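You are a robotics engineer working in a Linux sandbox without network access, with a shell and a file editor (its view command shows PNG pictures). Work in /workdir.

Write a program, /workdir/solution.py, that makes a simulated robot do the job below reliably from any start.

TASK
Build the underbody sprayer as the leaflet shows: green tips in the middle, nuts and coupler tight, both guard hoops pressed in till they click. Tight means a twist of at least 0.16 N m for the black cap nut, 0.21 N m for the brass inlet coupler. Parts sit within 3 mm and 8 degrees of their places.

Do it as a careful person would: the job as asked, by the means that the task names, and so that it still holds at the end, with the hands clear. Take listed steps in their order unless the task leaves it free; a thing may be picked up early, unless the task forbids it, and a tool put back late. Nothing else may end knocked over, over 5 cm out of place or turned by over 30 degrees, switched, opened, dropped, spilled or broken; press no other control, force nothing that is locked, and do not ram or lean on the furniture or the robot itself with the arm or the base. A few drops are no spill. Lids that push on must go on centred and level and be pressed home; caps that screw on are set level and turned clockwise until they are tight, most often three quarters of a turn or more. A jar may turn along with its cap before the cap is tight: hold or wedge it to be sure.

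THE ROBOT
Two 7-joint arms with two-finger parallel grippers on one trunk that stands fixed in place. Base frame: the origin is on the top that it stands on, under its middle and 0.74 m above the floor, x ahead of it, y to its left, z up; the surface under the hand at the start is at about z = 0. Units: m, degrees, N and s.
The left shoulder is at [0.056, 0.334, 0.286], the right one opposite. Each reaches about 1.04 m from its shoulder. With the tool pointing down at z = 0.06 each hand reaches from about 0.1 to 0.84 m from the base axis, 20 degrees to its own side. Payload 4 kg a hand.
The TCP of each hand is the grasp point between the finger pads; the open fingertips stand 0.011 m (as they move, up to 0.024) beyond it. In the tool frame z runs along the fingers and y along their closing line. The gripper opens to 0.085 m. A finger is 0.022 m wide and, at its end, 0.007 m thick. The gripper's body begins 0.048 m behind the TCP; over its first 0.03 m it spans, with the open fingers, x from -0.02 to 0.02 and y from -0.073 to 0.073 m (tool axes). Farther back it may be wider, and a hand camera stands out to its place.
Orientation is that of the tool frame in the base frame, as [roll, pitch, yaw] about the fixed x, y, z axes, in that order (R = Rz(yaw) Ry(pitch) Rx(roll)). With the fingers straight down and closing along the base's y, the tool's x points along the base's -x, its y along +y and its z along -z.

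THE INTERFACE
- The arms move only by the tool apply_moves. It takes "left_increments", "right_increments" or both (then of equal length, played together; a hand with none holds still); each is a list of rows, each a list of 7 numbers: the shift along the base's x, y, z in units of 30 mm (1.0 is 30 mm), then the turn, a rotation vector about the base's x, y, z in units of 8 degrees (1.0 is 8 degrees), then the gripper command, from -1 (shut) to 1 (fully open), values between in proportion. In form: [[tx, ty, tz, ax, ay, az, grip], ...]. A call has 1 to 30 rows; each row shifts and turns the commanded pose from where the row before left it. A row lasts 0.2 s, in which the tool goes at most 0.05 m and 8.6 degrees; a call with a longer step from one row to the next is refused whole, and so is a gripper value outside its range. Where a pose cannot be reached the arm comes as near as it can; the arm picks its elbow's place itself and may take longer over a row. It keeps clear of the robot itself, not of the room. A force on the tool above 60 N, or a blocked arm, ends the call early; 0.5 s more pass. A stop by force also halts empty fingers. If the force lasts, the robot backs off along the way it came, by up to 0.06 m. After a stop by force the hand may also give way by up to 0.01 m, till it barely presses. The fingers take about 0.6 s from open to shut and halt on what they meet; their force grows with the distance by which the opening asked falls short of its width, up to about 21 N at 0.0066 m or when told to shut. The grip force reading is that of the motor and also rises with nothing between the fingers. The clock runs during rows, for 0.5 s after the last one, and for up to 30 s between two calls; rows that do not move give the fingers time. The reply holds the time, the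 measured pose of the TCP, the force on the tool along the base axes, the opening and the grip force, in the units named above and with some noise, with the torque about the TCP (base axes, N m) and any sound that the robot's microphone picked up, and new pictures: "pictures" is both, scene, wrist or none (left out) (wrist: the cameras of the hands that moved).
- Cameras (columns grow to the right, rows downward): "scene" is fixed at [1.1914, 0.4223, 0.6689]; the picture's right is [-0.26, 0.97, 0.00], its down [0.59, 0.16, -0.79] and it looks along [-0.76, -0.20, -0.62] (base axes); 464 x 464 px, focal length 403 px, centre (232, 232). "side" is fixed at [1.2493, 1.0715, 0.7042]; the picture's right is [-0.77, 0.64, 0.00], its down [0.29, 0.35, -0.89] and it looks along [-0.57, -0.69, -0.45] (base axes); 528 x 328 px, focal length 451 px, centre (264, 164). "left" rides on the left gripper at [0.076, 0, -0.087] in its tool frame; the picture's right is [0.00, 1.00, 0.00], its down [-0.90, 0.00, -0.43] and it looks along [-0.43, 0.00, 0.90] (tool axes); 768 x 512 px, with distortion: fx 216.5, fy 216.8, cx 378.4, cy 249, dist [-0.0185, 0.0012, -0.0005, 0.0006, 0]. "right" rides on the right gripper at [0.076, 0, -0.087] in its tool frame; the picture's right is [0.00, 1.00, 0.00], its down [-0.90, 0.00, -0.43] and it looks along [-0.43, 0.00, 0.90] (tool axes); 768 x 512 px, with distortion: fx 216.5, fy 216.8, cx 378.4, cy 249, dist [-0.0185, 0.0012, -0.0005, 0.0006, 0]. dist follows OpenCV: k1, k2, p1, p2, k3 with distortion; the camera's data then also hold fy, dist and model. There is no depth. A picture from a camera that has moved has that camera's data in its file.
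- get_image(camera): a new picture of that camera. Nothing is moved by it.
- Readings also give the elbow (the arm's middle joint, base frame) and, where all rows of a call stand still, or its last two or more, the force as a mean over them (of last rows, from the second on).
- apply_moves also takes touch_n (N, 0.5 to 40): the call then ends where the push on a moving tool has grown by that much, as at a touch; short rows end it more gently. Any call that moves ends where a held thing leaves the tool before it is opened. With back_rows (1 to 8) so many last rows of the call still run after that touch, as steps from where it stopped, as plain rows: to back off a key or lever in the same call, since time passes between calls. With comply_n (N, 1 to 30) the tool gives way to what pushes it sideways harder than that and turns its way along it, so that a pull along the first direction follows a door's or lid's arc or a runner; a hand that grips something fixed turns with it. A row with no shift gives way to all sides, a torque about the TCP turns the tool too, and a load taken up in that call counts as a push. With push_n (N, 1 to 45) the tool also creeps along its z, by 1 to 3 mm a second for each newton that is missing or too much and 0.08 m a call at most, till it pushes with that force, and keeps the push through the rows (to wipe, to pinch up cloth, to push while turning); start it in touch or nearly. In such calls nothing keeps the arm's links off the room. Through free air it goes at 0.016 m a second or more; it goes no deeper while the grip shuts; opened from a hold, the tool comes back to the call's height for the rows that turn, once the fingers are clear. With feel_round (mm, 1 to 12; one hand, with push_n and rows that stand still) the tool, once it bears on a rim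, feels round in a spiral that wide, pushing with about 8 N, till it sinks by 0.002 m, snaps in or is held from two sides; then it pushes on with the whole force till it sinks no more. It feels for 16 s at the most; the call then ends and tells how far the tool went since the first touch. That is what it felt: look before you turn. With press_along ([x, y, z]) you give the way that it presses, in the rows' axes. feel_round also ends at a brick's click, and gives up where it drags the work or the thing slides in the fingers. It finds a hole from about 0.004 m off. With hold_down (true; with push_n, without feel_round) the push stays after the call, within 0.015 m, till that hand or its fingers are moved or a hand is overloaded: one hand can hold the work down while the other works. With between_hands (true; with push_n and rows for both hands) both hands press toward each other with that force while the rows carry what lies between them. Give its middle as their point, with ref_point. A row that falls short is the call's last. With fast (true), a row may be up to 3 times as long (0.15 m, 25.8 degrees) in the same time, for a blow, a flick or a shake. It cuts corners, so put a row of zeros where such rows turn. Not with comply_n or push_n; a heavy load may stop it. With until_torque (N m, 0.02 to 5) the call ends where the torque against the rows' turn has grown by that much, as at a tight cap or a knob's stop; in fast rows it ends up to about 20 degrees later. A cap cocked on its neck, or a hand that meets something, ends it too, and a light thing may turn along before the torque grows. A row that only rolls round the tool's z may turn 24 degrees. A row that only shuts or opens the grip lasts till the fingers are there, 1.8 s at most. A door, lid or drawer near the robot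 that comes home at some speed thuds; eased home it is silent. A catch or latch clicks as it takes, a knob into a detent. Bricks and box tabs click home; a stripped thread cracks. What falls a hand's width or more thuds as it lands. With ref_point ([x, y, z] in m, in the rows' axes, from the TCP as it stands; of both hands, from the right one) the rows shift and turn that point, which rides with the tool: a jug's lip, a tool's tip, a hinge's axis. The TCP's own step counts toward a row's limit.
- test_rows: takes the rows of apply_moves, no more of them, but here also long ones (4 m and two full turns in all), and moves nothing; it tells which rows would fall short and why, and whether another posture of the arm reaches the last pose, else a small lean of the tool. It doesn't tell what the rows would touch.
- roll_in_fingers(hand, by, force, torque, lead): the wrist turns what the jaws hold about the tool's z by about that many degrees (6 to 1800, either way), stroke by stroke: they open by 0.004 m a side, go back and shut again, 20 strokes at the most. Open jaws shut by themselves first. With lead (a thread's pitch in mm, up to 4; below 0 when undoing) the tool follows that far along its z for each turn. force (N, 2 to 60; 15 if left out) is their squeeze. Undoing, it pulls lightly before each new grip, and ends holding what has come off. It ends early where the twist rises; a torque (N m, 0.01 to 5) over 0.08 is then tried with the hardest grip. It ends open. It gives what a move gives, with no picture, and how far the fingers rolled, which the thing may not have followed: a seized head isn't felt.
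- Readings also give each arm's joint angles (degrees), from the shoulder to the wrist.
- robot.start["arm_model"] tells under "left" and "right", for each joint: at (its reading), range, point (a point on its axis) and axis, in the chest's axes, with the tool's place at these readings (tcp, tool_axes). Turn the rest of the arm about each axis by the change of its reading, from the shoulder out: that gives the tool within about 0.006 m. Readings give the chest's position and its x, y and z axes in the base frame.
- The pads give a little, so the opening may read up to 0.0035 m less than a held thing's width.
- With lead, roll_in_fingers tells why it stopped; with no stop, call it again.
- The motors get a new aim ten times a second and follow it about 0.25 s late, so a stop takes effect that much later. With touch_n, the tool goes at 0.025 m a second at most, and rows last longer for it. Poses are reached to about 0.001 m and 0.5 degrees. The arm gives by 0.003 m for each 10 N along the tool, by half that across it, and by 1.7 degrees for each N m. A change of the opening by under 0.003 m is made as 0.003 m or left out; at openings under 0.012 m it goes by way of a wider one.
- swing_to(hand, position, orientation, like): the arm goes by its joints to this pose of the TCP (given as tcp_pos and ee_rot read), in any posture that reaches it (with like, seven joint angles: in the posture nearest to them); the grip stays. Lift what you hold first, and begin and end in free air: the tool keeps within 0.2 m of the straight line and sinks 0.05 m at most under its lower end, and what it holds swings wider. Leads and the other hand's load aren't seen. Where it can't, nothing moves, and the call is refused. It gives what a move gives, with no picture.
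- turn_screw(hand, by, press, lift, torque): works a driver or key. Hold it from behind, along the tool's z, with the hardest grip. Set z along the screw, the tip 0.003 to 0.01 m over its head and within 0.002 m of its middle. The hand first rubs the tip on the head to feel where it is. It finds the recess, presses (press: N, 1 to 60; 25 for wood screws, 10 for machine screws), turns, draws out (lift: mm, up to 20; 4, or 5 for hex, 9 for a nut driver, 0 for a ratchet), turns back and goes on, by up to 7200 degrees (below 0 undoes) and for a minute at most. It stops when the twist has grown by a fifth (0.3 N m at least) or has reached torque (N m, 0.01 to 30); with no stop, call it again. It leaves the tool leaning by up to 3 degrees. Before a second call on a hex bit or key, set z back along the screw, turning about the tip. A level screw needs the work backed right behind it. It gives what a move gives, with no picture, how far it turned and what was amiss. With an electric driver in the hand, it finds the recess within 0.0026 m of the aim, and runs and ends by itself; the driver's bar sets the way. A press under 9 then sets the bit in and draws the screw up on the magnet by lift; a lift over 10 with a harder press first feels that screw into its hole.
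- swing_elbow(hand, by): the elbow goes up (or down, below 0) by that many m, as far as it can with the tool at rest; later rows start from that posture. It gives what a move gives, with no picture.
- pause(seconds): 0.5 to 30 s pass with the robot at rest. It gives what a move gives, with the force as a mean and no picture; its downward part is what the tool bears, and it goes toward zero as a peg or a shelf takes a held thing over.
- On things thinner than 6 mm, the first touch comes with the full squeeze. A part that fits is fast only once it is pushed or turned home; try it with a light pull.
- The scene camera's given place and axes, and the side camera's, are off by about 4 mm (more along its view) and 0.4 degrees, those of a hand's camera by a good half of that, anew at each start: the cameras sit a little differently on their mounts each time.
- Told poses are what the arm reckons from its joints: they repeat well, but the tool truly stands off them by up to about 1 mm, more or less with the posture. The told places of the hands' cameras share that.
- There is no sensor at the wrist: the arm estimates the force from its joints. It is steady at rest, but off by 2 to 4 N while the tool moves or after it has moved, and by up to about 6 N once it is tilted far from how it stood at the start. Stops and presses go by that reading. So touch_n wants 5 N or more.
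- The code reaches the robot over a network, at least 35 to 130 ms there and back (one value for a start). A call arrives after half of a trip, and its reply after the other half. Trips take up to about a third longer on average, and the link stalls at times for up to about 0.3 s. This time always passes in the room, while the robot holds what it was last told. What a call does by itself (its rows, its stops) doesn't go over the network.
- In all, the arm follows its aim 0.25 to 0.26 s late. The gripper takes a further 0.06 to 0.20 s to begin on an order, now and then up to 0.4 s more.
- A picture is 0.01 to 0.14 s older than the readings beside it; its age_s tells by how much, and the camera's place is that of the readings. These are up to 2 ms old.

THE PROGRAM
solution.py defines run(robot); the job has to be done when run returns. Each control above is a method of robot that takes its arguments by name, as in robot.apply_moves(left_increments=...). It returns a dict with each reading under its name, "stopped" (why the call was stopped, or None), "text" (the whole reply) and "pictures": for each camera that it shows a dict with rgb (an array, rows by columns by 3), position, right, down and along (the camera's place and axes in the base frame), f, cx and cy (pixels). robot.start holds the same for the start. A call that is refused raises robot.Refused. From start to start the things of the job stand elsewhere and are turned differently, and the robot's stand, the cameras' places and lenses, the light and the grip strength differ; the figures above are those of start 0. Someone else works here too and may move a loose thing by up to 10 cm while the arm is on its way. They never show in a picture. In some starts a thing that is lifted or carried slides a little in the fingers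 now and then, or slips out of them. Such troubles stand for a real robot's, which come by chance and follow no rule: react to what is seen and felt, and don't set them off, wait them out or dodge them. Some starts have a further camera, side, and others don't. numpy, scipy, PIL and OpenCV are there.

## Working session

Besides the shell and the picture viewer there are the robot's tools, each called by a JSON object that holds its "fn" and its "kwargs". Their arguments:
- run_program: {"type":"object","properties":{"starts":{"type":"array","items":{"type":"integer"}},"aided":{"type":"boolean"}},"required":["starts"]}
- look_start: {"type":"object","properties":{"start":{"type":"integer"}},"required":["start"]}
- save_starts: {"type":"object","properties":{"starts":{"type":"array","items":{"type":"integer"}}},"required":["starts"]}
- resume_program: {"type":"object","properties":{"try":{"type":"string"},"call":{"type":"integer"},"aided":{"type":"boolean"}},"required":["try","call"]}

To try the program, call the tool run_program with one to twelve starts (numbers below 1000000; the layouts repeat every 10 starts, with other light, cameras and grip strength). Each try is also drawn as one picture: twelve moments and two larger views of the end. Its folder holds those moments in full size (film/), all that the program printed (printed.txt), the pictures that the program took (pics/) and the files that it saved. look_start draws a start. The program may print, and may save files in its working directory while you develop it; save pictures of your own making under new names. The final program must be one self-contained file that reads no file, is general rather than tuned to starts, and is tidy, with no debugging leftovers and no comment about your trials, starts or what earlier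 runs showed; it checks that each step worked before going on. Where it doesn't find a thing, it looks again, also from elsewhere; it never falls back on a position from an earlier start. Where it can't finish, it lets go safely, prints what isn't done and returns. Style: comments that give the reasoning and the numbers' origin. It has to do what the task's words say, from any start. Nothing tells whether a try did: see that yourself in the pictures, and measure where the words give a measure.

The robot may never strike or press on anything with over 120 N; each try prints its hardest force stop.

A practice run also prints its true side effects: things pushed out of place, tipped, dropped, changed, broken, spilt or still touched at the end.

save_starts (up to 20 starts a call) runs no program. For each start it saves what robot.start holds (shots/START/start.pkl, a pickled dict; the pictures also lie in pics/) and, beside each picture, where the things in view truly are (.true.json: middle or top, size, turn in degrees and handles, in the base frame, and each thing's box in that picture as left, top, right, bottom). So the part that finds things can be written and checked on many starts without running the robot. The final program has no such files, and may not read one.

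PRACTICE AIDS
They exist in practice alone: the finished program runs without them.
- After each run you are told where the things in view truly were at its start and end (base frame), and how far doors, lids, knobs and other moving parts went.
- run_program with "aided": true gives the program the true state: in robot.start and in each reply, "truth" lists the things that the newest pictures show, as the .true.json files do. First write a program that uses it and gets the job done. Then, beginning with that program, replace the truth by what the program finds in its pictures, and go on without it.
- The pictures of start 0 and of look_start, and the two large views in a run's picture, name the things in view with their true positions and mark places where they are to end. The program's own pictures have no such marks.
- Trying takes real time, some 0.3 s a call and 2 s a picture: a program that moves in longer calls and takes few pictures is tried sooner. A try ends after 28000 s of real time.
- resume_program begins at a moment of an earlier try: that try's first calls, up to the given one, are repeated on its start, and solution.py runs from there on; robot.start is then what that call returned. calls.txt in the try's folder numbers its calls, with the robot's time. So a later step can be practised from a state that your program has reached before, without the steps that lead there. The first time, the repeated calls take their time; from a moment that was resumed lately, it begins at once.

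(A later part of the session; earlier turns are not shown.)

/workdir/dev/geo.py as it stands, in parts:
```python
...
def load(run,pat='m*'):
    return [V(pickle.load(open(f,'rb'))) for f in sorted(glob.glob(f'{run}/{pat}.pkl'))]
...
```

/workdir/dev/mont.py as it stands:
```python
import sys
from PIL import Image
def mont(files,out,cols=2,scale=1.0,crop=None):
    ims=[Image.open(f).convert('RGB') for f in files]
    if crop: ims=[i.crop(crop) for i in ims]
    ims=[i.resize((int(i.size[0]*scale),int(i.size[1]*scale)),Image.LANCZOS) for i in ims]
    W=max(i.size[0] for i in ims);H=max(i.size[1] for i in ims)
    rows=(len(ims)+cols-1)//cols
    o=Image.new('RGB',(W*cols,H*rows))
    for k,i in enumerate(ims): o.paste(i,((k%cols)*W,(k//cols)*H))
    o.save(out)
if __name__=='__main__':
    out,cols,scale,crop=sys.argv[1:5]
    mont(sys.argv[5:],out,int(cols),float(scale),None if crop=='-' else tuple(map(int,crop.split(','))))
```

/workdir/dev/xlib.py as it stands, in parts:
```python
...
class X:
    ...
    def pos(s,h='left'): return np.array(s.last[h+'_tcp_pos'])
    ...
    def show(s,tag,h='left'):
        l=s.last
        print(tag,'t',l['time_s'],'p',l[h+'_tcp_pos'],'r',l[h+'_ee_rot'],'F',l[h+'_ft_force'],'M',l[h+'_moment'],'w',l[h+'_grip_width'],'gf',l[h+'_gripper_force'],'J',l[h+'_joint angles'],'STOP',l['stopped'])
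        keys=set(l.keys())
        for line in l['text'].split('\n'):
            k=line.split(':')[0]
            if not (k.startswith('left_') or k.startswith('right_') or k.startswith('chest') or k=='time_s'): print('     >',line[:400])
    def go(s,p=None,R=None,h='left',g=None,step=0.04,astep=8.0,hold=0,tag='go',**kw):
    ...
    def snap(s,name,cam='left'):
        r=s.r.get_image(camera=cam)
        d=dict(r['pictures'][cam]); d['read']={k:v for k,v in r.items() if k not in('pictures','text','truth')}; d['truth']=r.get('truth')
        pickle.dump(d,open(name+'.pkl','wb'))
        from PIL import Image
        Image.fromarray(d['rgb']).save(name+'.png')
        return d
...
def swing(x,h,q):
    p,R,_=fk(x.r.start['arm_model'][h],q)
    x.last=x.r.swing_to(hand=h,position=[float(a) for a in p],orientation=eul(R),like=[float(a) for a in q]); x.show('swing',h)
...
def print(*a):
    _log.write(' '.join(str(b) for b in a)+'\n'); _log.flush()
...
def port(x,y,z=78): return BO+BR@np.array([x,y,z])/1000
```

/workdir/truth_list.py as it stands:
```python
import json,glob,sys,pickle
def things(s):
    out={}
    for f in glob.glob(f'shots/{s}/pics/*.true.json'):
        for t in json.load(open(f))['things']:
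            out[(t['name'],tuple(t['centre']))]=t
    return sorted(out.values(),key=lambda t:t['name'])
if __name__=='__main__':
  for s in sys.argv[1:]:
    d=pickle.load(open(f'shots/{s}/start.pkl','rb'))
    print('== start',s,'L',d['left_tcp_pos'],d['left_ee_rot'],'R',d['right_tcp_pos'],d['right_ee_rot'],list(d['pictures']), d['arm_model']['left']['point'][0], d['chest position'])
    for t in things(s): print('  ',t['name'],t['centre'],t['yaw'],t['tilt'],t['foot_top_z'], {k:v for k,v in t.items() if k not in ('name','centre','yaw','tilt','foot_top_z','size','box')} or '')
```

```bash
cd /workdir; python3 - <<'E'
import pickle,glob
for f in sorted(glob.glob('runs/005_start0/n_*.pkl'))+sorted(glob.glob('runs/007_start0/r*.pkl')):
    d=pickle.load(open(f,'rb'))
    print(f,[(t['name'][:9],t['centre'],t['yaw'],t['tilt']) for t in d['truth'] if abs(t['centre'][0]-.522)<.01 or 'bar' in t['name']])
E
grep -v 'joints allow' runs/005_start0/printed.txt | cut -c1-200 | tail -36; grep -v 'joints allow' runs/007_start0/log.txt | cut -c1-200 | tail -16
```

```text
runs/005_start0/n_0.pkl [('spray bar', [0.39, 0.21, 0.039], 179.0, 0), ('yellow sp', [0.523, 0.22, 0.091], -90.0, 0), ('blue stra', [0.523, 0.22, 0.071], 135.0, 0)]
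runs/005_start0/n_1.pkl [('spray bar', [0.39, 0.21, 0.039], 179.0, 0), ('yellow sp', [0.523, 0.22, 0.091], -90.0, 0), ('blue stra', [0.523, 0.22, 0.071], 135.0, 0)]
runs/005_start0/n_2.pkl [('spray bar', [0.39, 0.21, 0.039], 179.0, 0), ('yellow sp', [0.523, 0.22, 0.091], -90.0, 0), ('blue stra', [0.523, 0.22, 0.071], 135.0, 0)]
runs/005_start0/n_3.pkl [('spray bar', [0.39, 0.21, 0.039], 179.0, 0), ('yellow sp', [0.523, 0.22, 0.091], -90.0, 0), ('blue stra', [0.523, 0.22, 0.071], 135.0, 0), ('black cap', [0.522, 0.22, 0.124], -90.0, 0)]
runs/005_start0/n_4.pkl [('spray bar', [0.39, 0.21, 0.039], 179.0, 0), ('yellow sp', [0.523, 0.22, 0.091], -90.0, 0), ('blue stra', [0.523, 0.22, 0.071], 135.0, 0), ('black cap', [0.522, 0.22, 0.116], -90.0, 0)]
runs/005_start0/n_5.pkl [('spray bar', [0.39, 0.21, 0.039], 179.0, 0), ('yellow sp', [0.522, 0.22, 0.091], -89.0, 0), ('blue stra', [0.523, 0.22, 0.071], 135.0, 0), ('black cap', [0.523, 0.22, 0.089], -91.0, 0)]
runs/005_start0/n_60.pkl [('spray bar', [0.39, 0.21, 0.039], 179.0, 0), ('yellow sp', [0.522, 0.22, 0.091], -89.0, 0), ('blue stra', [0.523, 0.22, 0.071], 135.0, 0), ('black cap', [0.522, 0.22, 0.086], 179.0, 0)]
runs/005_start0/n_61.pkl [('spray bar', [0.39, 0.21, 0.039], 179.0, 0), ('yellow sp', [0.522, 0.22, 0.091], -90.0, 0), ('blue stra', [0.523, 0.22, 0.071], 135.0, 0), ('black cap', [0.522, 0.219, 0.086], 89.0, 0)]
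runs/005_start0/n_62.pkl [('spray bar', [0.39, 0.209, 0.039], 179.0, 0), ('yellow sp', [0.522, 0.22, 0.091], -90.0, 0), ('blue stra', [0.523, 0.22, 0.071], 135.0, 0), ('black cap', [0.522, 0.219, 0.085], 11.0, 0)]
runs/005_start0/n_63.pkl [('spray bar', [0.39, 0.209, 0.039], 179.0, 0), ('yellow sp', [0.522, 0.219, 0.091], -90.0, 0), ('blue stra', [0.523, 0.219, 0.071], 135.0, 0), ('black cap', [0.522, 0.219, 0.085], -78.0, 0)]
runs/005_start0/n_64.pkl [('spray bar', [0.39, 0.209, 0.039], 179.0, 0), ('yellow sp', [0.522, 0.219, 0.091], -90.0, 0), ('blue stra', [0.523, 0.219, 0.071], 135.0, 0), ('black cap', [0.522, 0.219, 0.084], -167.0, 0)]
runs/007_start0/r0.pkl [('spray bar', [0.39, 0.209, 0.039], 179.0, 0), ('yellow sp', [0.522, 0.22, 0.091], -90.0, 0), ('blue stra', [0.523, 0.219, 0.071], 135.0, 0), ('black cap', [0.522, 0.219, 0.081], -153.0, 0)]
runs/007_start0/r1.pkl [('spray bar', [0.39, 0.209, 0.039], 179.0, 0), ('yellow sp', [0.522, 0.219, 0.091], -90.0, 0), ('blue stra', [0.523, 0.219, 0.071], 135.0, 0), ('black cap', [0.522, 0.219, 0.081], -153.0, 0)]
runs/007_start0/r2.pkl [('spray bar', [0.39, 0.209, 0.039], 179.0, 0), ('yellow sp', [0.522, 0.219, 0.091], -90.0, 0), ('blue stra', [0.523, 0.219, 0.071], 135.0, 0), ('black cap', [0.522, 0.219, 0.081], -154.0, 0)]
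runs/007_start0/r3.pkl [('spray bar', [0.391, 0.209, 0.039], 179.0, 0), ('yellow sp', [0.522, 0.219, 0.091], -90.0, 0), ('blue stra', [0.523, 0.219, 0.071], 135.0, 0), ('black cap', [0.523, 0.218, 0.081], -154.0, 0)]
runs/007_start0/r9.pkl [('spray bar', [0.391, 0.209, 0.039], 179.0, 0), ('yellow sp', [0.522, 0.219, 0.091], -90.0, 0), ('blue stra', [0.523, 0.219, 0.071], 135.0, 0), ('black cap', [0.523, 0.218, 0.081], -154.0, 0)]
go t 49.2 p [0.5224, 0.2191, 0.1207] r [-179.9, 0.0, 0.1] F [1.3, -0.4, 0.6] M [0.11, 0.18, 0.13] w 0.0127 gf 20.1 J [12.9, 34.2, -0.7, 96.2, 0.7, 49.6, -14.1] STOP None
go t 51.3 p [0.5228, 0.219, 0.114] r [-179.9, 0.0, 0.1] F [2.4, 0.6, 1.8] M [-0.15, 0.32, -0.03] w 0.0127 gf 20.4 J [12.9, 34.8, -0.7, 96.5, 0.7, 48.7, -14.1] STOP stopped in row 7 (left hand): the fo
     > stopped in row 7 (left hand): the force on the tool changed by as much as was asked; the commanded pose now lies on the row's line, as far along as the tool got
go t 53.1 p [0.5229, 0.2189, 0.1139] r [-179.9, 0.0, 0.1] F [2.5, 0.6, 1.2] M [-0.16, 0.31, -0.03] w 0.03 gf 0.1 J [12.9, 34.8, -0.7, 96.5, 0.7, 48.7, -14.1] STOP None
go t 54.4 p [0.5217, 0.2188, 0.1781] r [-179.9, -0.1, 0.1] F [0.8, 0.3, 1.4] M [-0.03, 0.09, -0.05] w 0.0295 gf 0.1 J [12.9, 29.4, -0.8, 92.2, 0.6, 58.3, -14.0] STOP None
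go t 56.7 p [0.6664, 0.2743, 0.1405] r [-179.9, 0.0, 0.1] F [-0.8, 2.0, 3.0] M [-0.26, -0.09, -0.03] w 0.0475 gf 0.0 J [5.3, 48.7, 0.2, 62.5, 0.0, 68.8, -5.2] STOP None
go t 58.0 p [0.6664, 0.2741, 0.0545] r [-179.9, 0.0, 0.1] F [0.4, -0.7, 2.1] M [0.2, 0.07, -0.08] w 0.048 gf 0.0 J [5.3, 54.5, 0.2, 67.5, -0.1, 58.1, -5.3] STOP None
go t 60.4 p [0.666, 0.2734, 0.033] r [-179.9, 0.0, 0.1] F [0.0, 1.4, 1.4] M [-0.21, 0.0, 0.01] w 0.0475 gf 0.1 J [5.3, 56.1, 0.2, 68.3, -0.1, 55.6, -5.3] STOP None
shut t 62.3 p [0.6659, 0.2734, 0.0328] r [-179.9, 0.0, 0.1] F [0.3, 0.9, 1.7] M [-0.12, 0.05, 0.02] w 0.0319 gf 20.7 J [5.3, 56.1, 0.2, 68.3, -0.1, 55.5, -5.3] STOP None
go t 63.5 p [0.6659, 0.2734, 0.0328] r [-179.9, 0.0, 0.1] F [0.3, 0.9, 1.7] M [-0.13, 0.05, 0.02] w 0.0319 gf 20.0 J [5.3, 56.1, 0.2, 68.3, -0.1, 55.5, -5.3] STOP None
go t 65.9 p [0.6663, 0.2747, 0.1344] r [-179.9, 0.0, 0.1] F [1.4, -1.2, 1.6] M [0.22, 0.17, -0.02] w 0.0319 gf 20.5 J [5.2, 49.0, 0.2, 63.1, 0.0, 68.0, -5.2] STOP None
go t 68.0 p [0.522, 0.2193, 0.1403] r [-179.9, 0.0, 0.1] F [1.0, 0.0, 1.7] M [0.02, 0.1, -0.07] w 0.0319 gf 20.6 J [13.1, 32.4, -0.4, 95.0, 0.4, 52.6, -13.8] STOP None
go t 69.6 p [0.5225, 0.2193, 0.1319] r [-179.9, 0.0, 0.1] F [0.0, 0.2, 1.4] M [-0.08, 0.05, 0.11] w 0.0319 gf 20.6 J [13.1, 33.2, -0.4, 95.5, 0.4, 51.3, -13.8] STOP None
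go t 72.7 p [0.5228, 0.2193, 0.1052] r [-179.9, 0.0, 0.1] F [0.3, 1.2, 0.7] M [-0.13, 0.03, -0.02] w 0.0319 gf 20.4 J [13.2, 35.6, -0.3, 97.2, 0.4, 47.2, -13.8] STOP stopped in row 11 (left hand): the
     > stopped in row 11 (left hand): the force on the tool changed by as much as was asked; the commanded pose now lies on the row's line, as far along as the tool got
rows t 77.4 p [0.5224, 0.2193, 0.1026] r [-179.9, -0.1, -89.9] F [-1.4, 1.8, 4.0] M [-0.19, 0.01, 0.1] w 0.0319 gf 20.4 J [-2.7, 38.6, -24.9, 96.8, 20.4, 48.9, 59.0] STOP None
go t 79.2 p [0.5224, 0.2193, 0.1018] r [-179.9, -0.1, -89.9] F [-1.3, 0.8, 1.3] M [-0.09, -0.15, 0.01] w 0.042 gf 0.1 J [-2.6, 38.7, -24.9, 96.9, 20.4, 48.8, 58.9] STOP None
go t 81.0 p [0.5227, 0.2185, 0.1021] r [179.9, 0.3, 0.1] F [-0.7, -0.5, 0.4] M [0.04, -0.06, 0.02] w 0.042 gf 0.1 J [40.7, 41.8, 44.0, 98.1, -34.6, 54.9, 16.8] STOP None
shut t 82.6 p [0.5228, 0.2188, 0.1019] r [-180.0, 0.4, 0.0] F [-0.7, 0.9, 0.8] M [-0.1, -0.12, 0.01] w 0.0319 gf 20.8 J [40.6, 41.8, 43.9, 98.0, -34.4, 54.9, 16.7] STOP None
rows t 85.6 p [0.5226, 0.2186, 0.1016] r [-180.0, 0.3, -90.1] F [-0.4, 0.3, 3.9] M [-0.08, 0.23, -0.01] w 0.0319 gf 20.1 J [24.7, 36.5, 17.1, 97.7, -13.2, 47.9, 88.2] STOP None
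go t 87.2 p [0.5226, 0.2185, 0.1007] r [-180.0, 0.3, -90.1] F [-0.3, 0.4, 1.0] M [0.02, 0.04, 0.04] w 0.042 gf 0.1 J [24.7, 36.6, 17.1, 97.8, -13.2, 47.7, 88.2] STOP None
go t 89.1 p [0.5228, 0.2186, 0.1003] r [179.9, -0.1, -0.1] F [-0.3, 2.6, 0.2] M [-0.35, -0.01, -0.06] w 0.042 gf 0.1 J [49.5, 49.1, 61.8, 99.1, -48.7, 62.8, 28.6] STOP None
shut t 90.3 p [0.5227, 0.2188, 0.1003] r [179.9, -0.1, -0.1] F [-0.6, 2.6, 0.4] M [-0.28, 0.0, -0.06] w 0.0319 gf 20.5 J [49.5, 49.1, 61.8, 99.1, -48.6, 62.8, 28.6] STOP None
rows t 94.8 p [0.5225, 0.2183, 0.0997] r [179.9, -0.2, -77.4] F [-0.3, -0.1, 1.9] M [0.09, -0.05, 0.04] w 0.0319 gf 20.8 J [38.1, 40.5, 39.3, 98.5, -31.4, 52.5, 91.6] STOP stopped in row 6 (left hand)
     > stopped in row 6 (left hand): the torque grew by the amount asked; the commanded pose is now the measured one
go t 96.5 p [0.5225, 0.2183, 0.0997] r [179.9, -0.1, -77.4] F [-0.5, -0.1, 1.4] M [0.1, -0.05, 0.08] w 0.042 gf 0.0 J [38.1, 40.5, 39.3, 98.5, -31.4, 52.5, 91.6] STOP None
go t 98.1 p [0.5231, 0.2181, 0.1002] r [-179.8, -0.1, 0.3] F [0.1, 0.3, 2.0] M [-0.02, 0.07, 0.05] w 0.042 gf 0.0 J [53.6, 56.0, 73.4, 99.0, -57.0, 71.1, 34.3] STOP None
shut t 99.8 p [0.5228, 0.2186, 0.1] r [179.9, -0.1, 0.3] F [0.7, 0.8, 1.1] M [-0.13, 0.07, -0.03] w 0.0312 gf 20.7 J [53.4, 55.9, 73.2, 99.1, -57.0, 71.0, 34.5] STOP None
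rows t 102.7 p [0.5225, 0.2181, 0.0996] r [179.8, -0.2, -89.8] F [-1.1, 1.3, 5.2] M [-0.08, -0.06, 0.01] w 0.0312 gf 20.7 J [43.6, 43.7, 49.3, 98.6, -39.1, 56.6, 110.5] STOP None
go t 104.8 p [0.5224, 0.2181, 0.0989] r [179.8, -0.2, -89.9] F [0.3, 1.1, 1.1] M [-0.17, 0.13, -0.02] w 0.0425 gf 0.0 J [43.5, 43.8, 49.2, 98.6, -39.2, 56.5, 110.6] STOP None
go t 106.8 p [0.5224, 0.2181, 0.0989] r [-179.8, 0.1, 0.1] F [0.1, 0.3, -0.4] M [-0.05, -0.01, 0.05] w 0.0425 gf 0.1 J [54.4, 58.2, 76.2, 99.0, -59.2, 73.6, 36.0] STOP None
shut t 107.9 p [0.5224, 0.2185, 0.0987] r [-179.8, 0.1, 0.0] F [0.1, 0.3, -0.3] M [0.08, 0.03, -0.02] w 0.0312 gf 20.7 J [54.3, 58.2, 76.1, 99.0, -59.1, 73.5, 36.1] STOP None
rows t 111.6 p [0.5222, 0.2183, 0.0979] r [-179.8, 0.3, -89.9] F [-0.9, 0.5, 4.9] M [-0.14, -0.04, 0.06] w 0.0312 gf 21.2 J [46.0, 45.4, 53.3, 99.1, -42.1, 57.7, 112.9] STOP None
go t 113.5 p [0.5224, 0.2184, 0.0968] r [-179.8, 0.3, -89.9] F [-0.8, 0.9, 1.7] M [-0.13, -0.13, 0.02] w 0.0425 gf 0.0 J [45.9, 45.4, 53.3, 99.1, -42.2, 57.5, 113.0] STOP None
go t 115.5 p [0.5224, 0.2186, 0.0967] r [-179.9, -0.2, 0.0] F [0.1, 0.0, 1.9] M [0.0, -0.06, 0.06] w 0.0425 gf 0.0 J [54.3, 57.8, 75.6, 99.5, -59.2, 72.5, 36.3] STOP None
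shut t 116.5 p [0.5224, 0.2187, 0.0965] r [-179.9, -0.2, 0.0] F [0.1, -0.2, 2.0] M [0.03, -0.06, 0.05] w 0.0312 gf 21.3 J [54.2, 57.8, 75.5, 99.5, -59.1, 72.5, 36.3] STOP None
go t 252.0 p [0.1368, 0.1731, 0.2224] r [179.9, 12.0, -85.3] F [0.2, 1.1, 0.7] M [-0.06, -0.04, 0.02] w 0.0101 gf 20.8 J [31.4, -2.4, -35.8, 127.1, 2.5, 66.4, 17.0] STOP None
go t 255.2 p [0.5688, 0.2034, 0.2226] r [179.6, 12.2, -90.7] F [-1.3, 0.9, 0.6] M [-0.09, -0.2, 0.05] w 0.0101 gf 21.0 J [11.3, 37.3, -17.0, 72.3, 21.6, 78.2, 59.5] STOP None
go t 256.2 p [0.5673, 0.2026, 0.162] r [179.8, 12.2, -90.7] F [0.9, 0.5, 1.1] M [-0.12, 0.15, 0.0] w 0.0101 gf 20.3 J [11.6, 40.4, -16.2, 78.4, 23.0, 69.3, 56.6] STOP None
go t 257.4 p [0.5684, 0.2035, 0.1561] r [179.8, 12.1, -90.6] F [0.5, 0.6, 2.4] M [-0.08, -0.05, 0.12] w 0.0101 gf 21.0 J [11.5, 40.9, -16.1, 78.7, 23.1, 68.5, 56.5] STOP None
press t 258.8 p [0.5686, 0.2034, 0.1528] r [179.8, 12.1, -90.6] F [0.7, 0.0, 1.2] M [0.01, -0.01, 0.07] w 0.0101 gf 20.7 J [11.5, 41.1, -16.0, 78.9, 23.2, 68.1, 56.3] STOP None
press t 260.0 p [0.5686, 0.2032, 0.1504] r [179.8, 12.1, -90.6] F [0.0, -0.6, 1.3] M [0.14, -0.06, 0.14] w 0.0101 gf 20.7 J [11.5, 41.3, -16.0, 79.1, 23.3, 67.8, 56.2] STOP None
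press t 261.2 p [0.5687, 0.203, 0.1471] r [179.8, 11.9, -90.7] F [-1.0, -1.9, 0.6] M [0.11, -0.33, 0.04] w 0.0101 gf 20.6 J [11.5, 41.5, -16.0, 79.4, 23.3, 67.1, 56.1] STOP None
press t 262.3 p [0.5687, 0.2034, 0.1441] r [179.7, 12.1, -90.8] F [-0.5, -1.9, 0.8] M [-0.03, -0.03, -0.05] w 0.0101 gf 21.0 J [11.5, 41.7, -15.9, 79.6, 23.5, 66.9, 56.1] STOP None
press t 263.5 p [0.5686, 0.2034, 0.1408] r [179.7, 12.2, -90.7] F [0.1, -1.4, 2.0] M [0.05, 0.01, 0.1] w 0.0101 gf 20.6 J [11.7, 42.0, -15.8, 79.7, 23.6, 66.6, 55.8] STOP None
press t 264.7 p [0.5685, 0.203, 0.1398] r [179.7, 12.3, -90.7] F [0.5, -0.4, 3.7] M [0.0, 0.07, 0.14] w 0.0101 gf 20.8 J [11.8, 42.1, -15.7, 79.7, 23.7, 66.5, 55.6] STOP None
press t 265.9 p [0.5689, 0.2028, 0.1397] r [179.8, 12.4, -90.7] F [-0.4, -1.0, 9.8] M [0.12, 0.12, 0.09] w 0.0101 gf 20.7 J [11.9, 42.2, -15.7, 79.7, 23.8, 66.5, 55.6] STOP None
press t 267.0 p [0.57, 0.2032, 0.1393] r [-179.8, 12.3, -90.7] F [-0.3, -2.5, 13.6] M [0.28, -0.03, 0.09] w 0.0101 gf 20.9 J [11.8, 42.0, -15.7, 80.1, 23.9, 65.9, 55.5] STOP None
press t 268.2 p [0.5689, 0.2022, 0.1384] r [-179.7, 12.5, -90.8] F [-4.0, -2.4, 16.7] M [0.38, -0.11, -0.02] w 0.0101 gf 20.9 J [12.1, 42.0, -15.6, 80.3, 24.1, 65.8, 55.2] STOP None
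     > heard: snap
go t 270.5 p [0.5685, 0.2021, 0.1383] r [-179.8, 12.5, -90.8] F [-1.2, 0.3, 1.6] M [0.03, -0.22, 0.06] w 0.0355 gf 0.1 J [12.2, 42.0, -15.5, 80.3, 24.1, 65.8, 55.2] STOP None
go t 271.5 p [0.5674, 0.205, 0.2035] r [179.8, 11.9, -90.9] F [0.0, -0.7, -0.4] M [0.25, -0.05, -0.01] w 0.0355 gf 0.1 J [10.9, 37.7, -16.9, 75.2, 21.9, 74.6, 59.0] STOP None
```

```bash
cd /workdir; ls shots/7/pics shots/17/pics; python3 truth_list.py 7 | egrep 'start|bar|hoop|coupler'; python3 dev/mont.py v/a.png 2 1.6 - shots/7/pics/000_scene.png shots/17/pics/000_scene.png shots/7/pics/000_side.png shots/17/pics/000_side.png 2>/dev/null || python3 dev/mont.py v/a.png 2 1.6 - shots/7/pics/000_s*.png shots/17/pics/000_s*.png;  python3 dev/mont.py v/b.png 2 1 - runs/006_start27/m0[0-3].png
```

```text
shots/17/pics:
000_left.json
000_left.png
000_left.true.json
000_right.json
000_right.png
000_right.true.json
000_scene.json
000_scene.png
000_scene.true.json
000_side.json
000_side.png
000_side.true.json

shots/7/pics:
000_left.json
000_left.png
000_left.true.json
000_right.json
000_right.png
000_right.true.json
000_scene.json
000_scene.png
000_scene.true.json
000_side.json
000_side.png
000_side.true.json
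== start 7 L [0.4721, 0.5223, 0.3499] [-180.0, 0.0, -180.0] R [0.3727, -0.048, 0.3378] [-179.9, -0.1, -180.0] ['scene', 'right', 'left', 'side'] [0.06, 0.33, -0.1283] [-0.0001, 0.0001, 0.2858]
   brass inlet coupler [0.48, 0.062, 0.016] -20.0 90 [0.0, 0.032] 
   orange guard hoop [0.043, 0.191, 0.053] -172.0 0 [0.004, 0.102] 
   spray bar [0.295, 0.188, 0.039] -174.0 0 [0.0, 0.078] 
```

View /workdir/v/a.png

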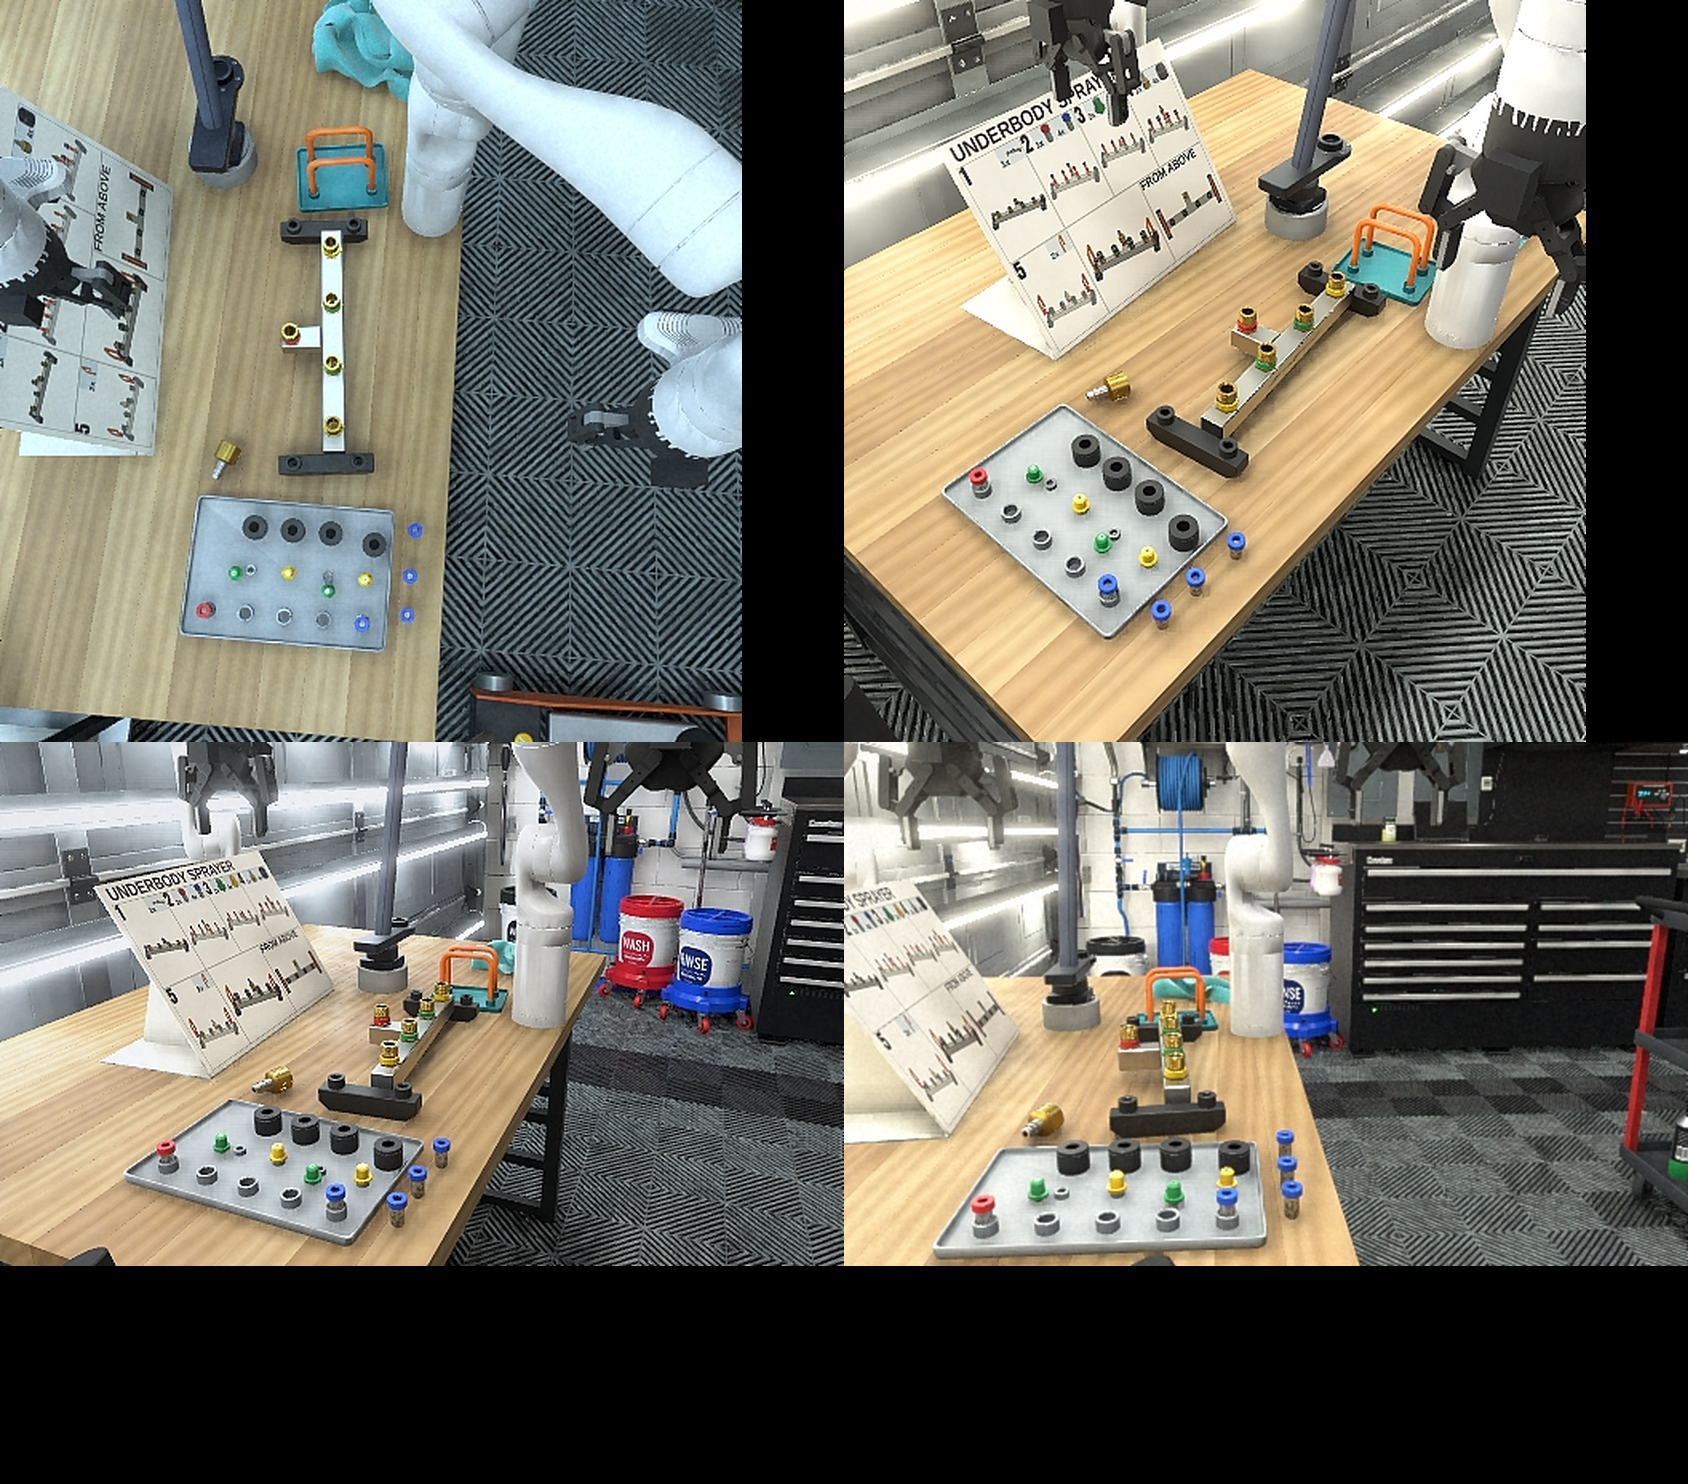

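View /workdir/v/b.png

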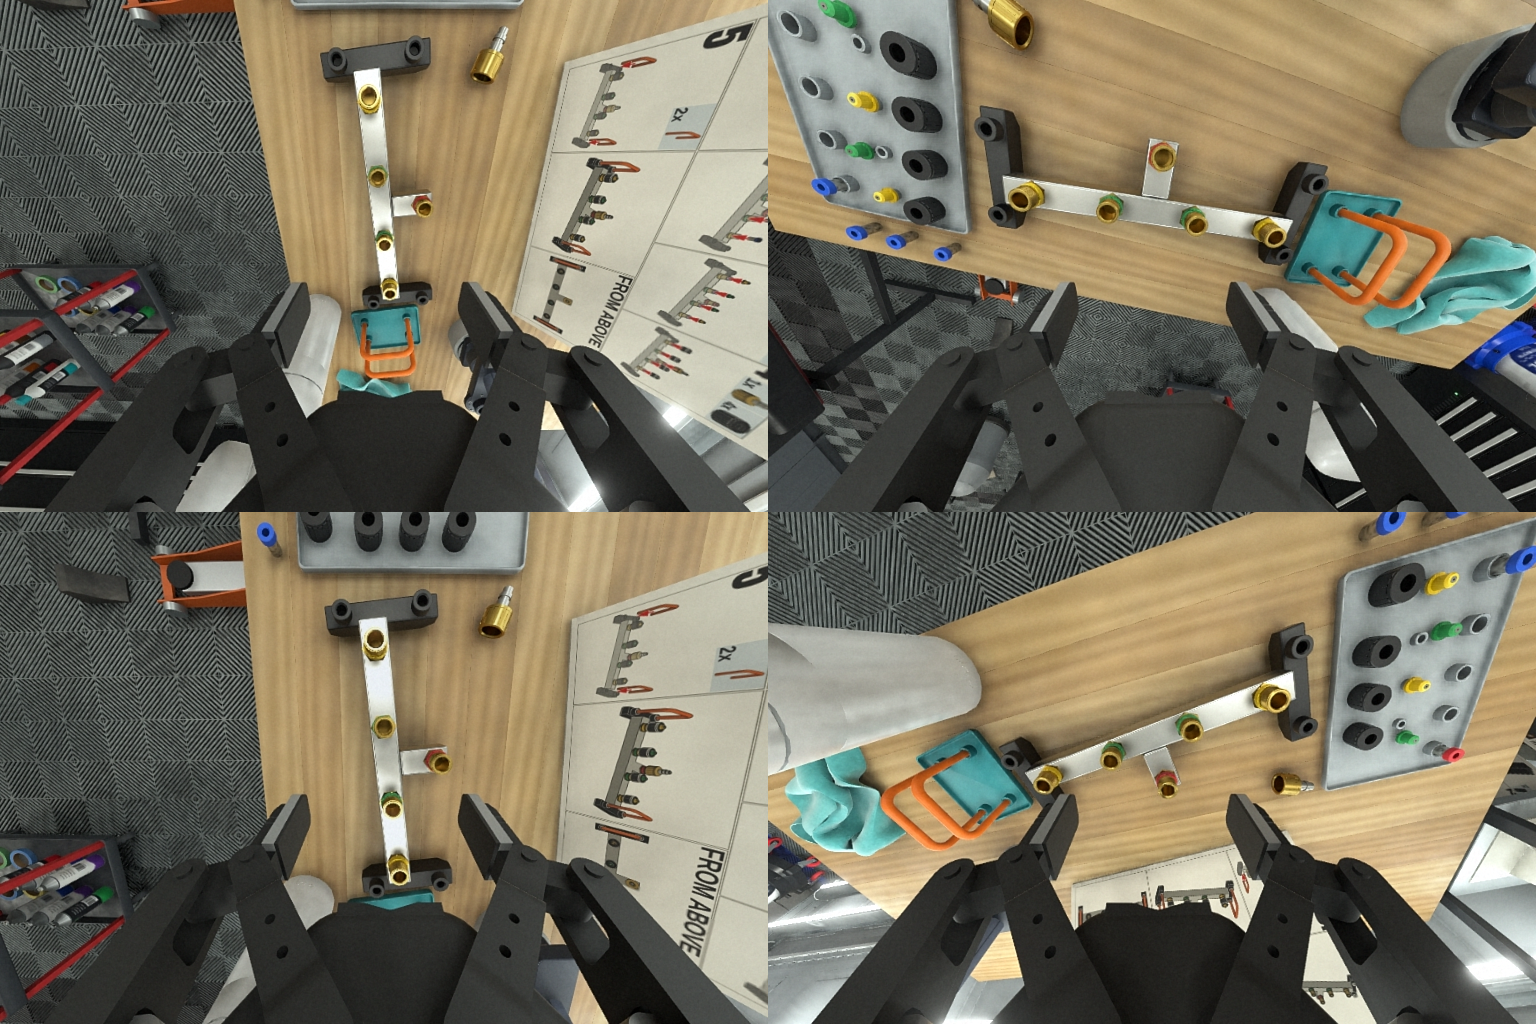

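```bash
cd /workdir; mkdir -p src; cat > src/a_arm.py <<'E'
import numpy as np
from scipy.spatial.transform import Rotation
MM = 0.001
UP = np.array([0.0, 0.0, 1.0])
def rot(yaw, tilt=0.0, roll=0.0):
    return Rotation.from_euler('xyz', [180 + roll, -tilt, yaw], degrees=True).as_matrix()
def wrap(a): return (a + 180) % 360 - 180
class Arm:
    def __init__(s, robot):
        s.robot=robot; s.reply=robot.start; s.opening=0.085
    @property
    def pose(s):
        r,p,y=s.reply['left_ee_rot']; return np.r_[s.reply['left_tcp_pos'],y,-p,wrap(r-180)]
    def play(s,steps,**kw):
        g=s.opening/0.0425-1
        rows=[[float(a) for a in np.r_[st[:3]/0.03,st[3:]/8,g]] for st in np.array(steps,float)]
        for i in range(0,len(rows),30):
            s.reply=s.robot.apply_moves(left_increments=rows[i:i+30],**kw)
            if s.reply['stopped']: break
        return s.reply['stopped']
    def move(s,*goals,step=0.045,turn=8.0,opening=None,rest=0,**kw):
        if opening is not None: s.opening=opening
        a=s.pose; steps=[]
        for b in goals:
            b=np.r_[b,np.zeros(6-len(b))]
            n=int(max(1,np.ceil(np.linalg.norm(b[:3]-a[:3])/step),np.ceil(np.linalg.norm(b[3:]-a[3:])/turn)))
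            P=np.linspace(a,b,n+1)
            for p,q in zip(P,P[1:]): steps.append(np.r_[q[:3]-p[:3],Rotation.from_matrix(rot(*q[3:])@rot(*p[3:]).T).as_rotvec(degrees=True)])
            steps.append(np.zeros(6)); a=b
        return s.play(steps[:-1]+[np.zeros(6)]*rest,**kw)
E
cat > dev/e6.py <<'E'
def run(robot):
    x=X(robot); A=Arm(robot)
    def sh(tag):
        x.last=A.reply; x.show(tag)
    def mv(tag,*g,**kw):
        A.move(*g,**kw); sh(tag); b=np.r_[g[-1],np.zeros(6-len(g[-1]))]; print('      err',np.round((A.pose-b)*[1e3,1e3,1e3,1,1,1],1))
    def grip(w): A.opening=w; A.play([np.zeros(6)]); sh('grip')
    def truth(n):
        d=x.snap('p%d'%x.n); x.n+=1; t=[t for t in d['truth'] if n in t['name']]; print('   TRUTH',[(a['centre'],a['yaw'],a['tilt']) for a in t]); return t[0] if t else None
    d=[[0,0,(0.40-x.pos(h)[2])/4/.03,0,0,0,1] for h in ('left','right')]
    x.last=robot.apply_moves(left_increments=[[float(a) for a in d[0]]]*4,right_increments=[[float(a) for a in d[1]]]*4)
    swing(x,'right',[20,-5,0,95,0,90,135]); swing(x,'left',[20,2,0,110,0,68,-20]); A.reply=x.last
    # pure rolls
    mv('go',[.52,.22,.18,0,0])
    def roll(a,n,**kw):
        z=rot(*A.pose[3:])[:,2]; A.play([np.r_[0,0,0,-z*a/n]]*n,**kw); sh('roll %g'%a)
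    roll(90,4)
    for i in range(2): roll(-192,8); roll(192,8)
    roll(-100,5)
    A.reply=robot.swing_elbow(hand='left',by=.3); sh('elbow')
    # leaning strokes
    def lean(c,yaw,t): return np.r_[np.array(c)-rot(yaw,t)[:,2]*.02,yaw,t]
    c=[.163,.186,.16]
    mv('near',[.25,.15,.22,-55,0],lean(c,-55,-14))
    def stroke(c,a,n,**kw):
        A.play([np.r_[0,0,0,0,0,a/n]]*n,ref_point=[float(v) for v in np.array(c)-A.pose[:3]],**kw); sh('stroke %g'%a); print('    c',np.round((A.pose[:3]+rot(*A.pose[3:])[:,2]*.02-c)*1000,1))
    stroke(c,45,6); stroke(c,-90,11); stroke(c,90,4,fast=True); stroke(c,-90,6,fast=True);stroke(c,90,4,fast=True)
    A.reply=robot.swing_elbow(hand='left',by=.3); sh('elbow')
    # coupler
    mv('go',[.3,.15,.25,0,0],[.5,.1,.2,0,0])
    t=truth('coupler'); a=np.array([np.cos(np.radians(t['yaw'])),np.sin(np.radians(t['yaw'])),0]); c=np.array(t['centre'])-a*.011; c[2]=.016
    def at(c,yaw,tl,d,tip=.023): return np.r_[np.array(c)+rot(yaw,tl)[:,2]*(d-tip),yaw,tl]
    yaw=wrap(t['yaw'])
    if abs(yaw+30)>110: yaw=wrap(yaw+180)
    p=at(c,yaw,0,.008); mv('over',p+[0,0,.06,0,0],opening=.05); mv('down',p,step=.02); grip(0)
    s=1 if abs(wrap(yaw-t['yaw']))<1 else -1
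    c=np.array([.62,-.04,.016]); y2=-20 if s<0 else 160
    print('s',s,yaw)
    # nipple is to point to azimuth -120
    y2=60 if s<0 else -120
    q=at(c,y2,0,.008); mv('carry',p+[0,0,.1,0,0],q+[0,0,.1,0,0],q+[0,0,.01,0,0]); mv('put',q-[0,0,.002,0,0],step=.002,touch_n=6); grip(.045); mv('up',q+[0,0,.07,0,0],rest=3)
    t=truth('coupler'); a=np.array([np.cos(np.radians(t['yaw'])),np.sin(np.radians(t['yaw'])),0]); c=np.array(t['centre'])-a*.011; c[2]=.016
    yaw=wrap(t['yaw']+180); p=at(c,yaw,50,.005)
    mv('over',p+[0,0,.06,0,0],opening=.05); truth('coupler'); mv('down',p,step=.02); grip(0)
    c=np.array([.55,.02,.015]); q=at(c,-75,-40,.005)
    mv('carry',p+[0,0,.1,0,0]); mv('turn',q+[0,0,.1,0,0]); truth('coupler'); mv('low',q+[0,0,.01,0,0]); mv('put',q-[0,0,.003,0,0],step=.002,touch_n=6); grip(.045); mv('up',q+[0,0,.08,0,0]); mv('back',[.5,.02,.12,-20,0])
    t=truth('coupler'); c=np.array(t['centre'])-[0,.0005,0]; c[2]=.008
    p=at(c,0,0,0); mv('over',p+[0,0,.06,0,0]); mv('down',p,step=.02); grip(0)
    q=at(port(0,46,78+8),0,0,0); mv('carry',p+[0,0,.12,0,0],q+[0,0,.04,0,0]); truth('coupler'); mv('low',q+[0,0,.008,0,0]); mv('low',q+[0,0,.004,0,0]); mv('put',q-[0,0,.012,0,0],step=.002,touch_n=6); truth('coupler')
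    for i in range(6):
        roll(-90 if i==0 else -180,4 if i==0 else 8,push_n=5,until_torque=.25)
        st=A.reply['stopped']; grip(.042); truth('coupler')
        roll(90-A.pose[3],8); grip(0)
        if st and i>2: break
    for i in range(8):
        z=rot(*A.pose[3:])[:,2]; A.play([np.r_[0,0,0,z*2]]*2+[np.zeros(6)]*2); sh('twist')
    grip(.042); truth('coupler'); mv('up',A.pose+[0,0,.08,0,0,0])
E
sed -i "s/if not (k.startswith('left_')/if 'joints allow' not in line and not (k.startswith('left_')/" dev/xlib.py
cat dev/xlib.py src/a_arm.py dev/e6.py > solution.py; python3 truth_list.py 0 | grep coupler
```

```text
   brass inlet coupler [0.565, 0.037, 0.016] -64.0 90 [0.0, 0.032] 
```

{"fn": "run_program", "kwargs": {"starts": [0], "aided": true}}

```text
start 0: the program ran to its end; ended at 160 s after 86 calls; force stops 0; side effects: none; picture: runs/008_start0/film.png
truly, at the start (base frame, m): spray bar middle [0.39, 0.21, 0.039], turned 179.0 degrees; blue strainer middle [0.767, 0.335, 0.016], turned 61.0 degrees; yellow spray tip middle [0.722, 0.274, 0.016], turned -90.0 degrees; blue strainer middle [0.665, 0.332, 0.016], turned 132.0 degrees; green spray tip middle [0.722, 0.222, 0.016], turned -90.0 degrees; blue strainer middle [0.776, 0.191, 0.02], turned -173.0 degrees; green spray tip middle [0.756, 0.086, 0.015], turned -4.0 degrees; blue strainer middle [0.765, 0.246, 0.02], turned 151.0 degrees; yellow spray tip middle [0.722, 0.17, 0.016], turned -90.0 degrees; red strainer middle [0.759, 0.003, 0.016], turned 93.0 degrees; black cap nut middle [0.666, 0.274, 0.017], turned -90.0 degrees; black cap nut middle [0.716, 0.338, 0.013], turned 39.0 degrees; black cap nut middle [0.651, 0.195, 0.017], turned -46.0 degrees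; black cap nut middle [0.666, 0.118, 0.017], turned -90.0 degrees; brass inlet coupler middle [0.565, 0.037, 0.016], turned -64.0 degrees; orange guard hoop middle [0.137, 0.177, 0.053], turned -175.0 degrees
truly, at the end (base frame, m): spray bar middle [0.39, 0.21, 0.039], turned 179.0 degrees; blue strainer middle [0.767, 0.335, 0.016], turned 61.0 degrees; yellow spray tip middle [0.722, 0.274, 0.016], turned -90.0 degrees; blue strainer middle [0.665, 0.332, 0.016], turned 132.0 degrees; green spray tip middle [0.722, 0.222, 0.016], turned -90.0 degrees; blue strainer middle [0.776, 0.191, 0.02], turned -173.0 degrees; green spray tip middle [0.756, 0.086, 0.015], turned -4.0 degrees; blue strainer middle [0.765, 0.246, 0.02], turned 151.0 degrees; yellow spray tip middle [0.722, 0.17, 0.016], turned -90.0 degrees; red strainer middle [0.759, 0.003, 0.016], turned 93.0 degrees; black cap nut middle [0.666, 0.274, 0.017], turned -90.0 degrees; black cap nut middle [0.716, 0.338, 0.013], turned 39.0 degrees; black cap nut middle [0.651, 0.195, 0.017], turned -46.0 degrees; black cap nut middle [0.666, 0.118, 0.017], turned -90.0 degrees; brass inlet coupler middle [0.502, 0.134, 0.016], turned 131.0 degrees; orange guard hoop middle [0.137, 0.177, 0.053], turned -175.0 degrees
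```

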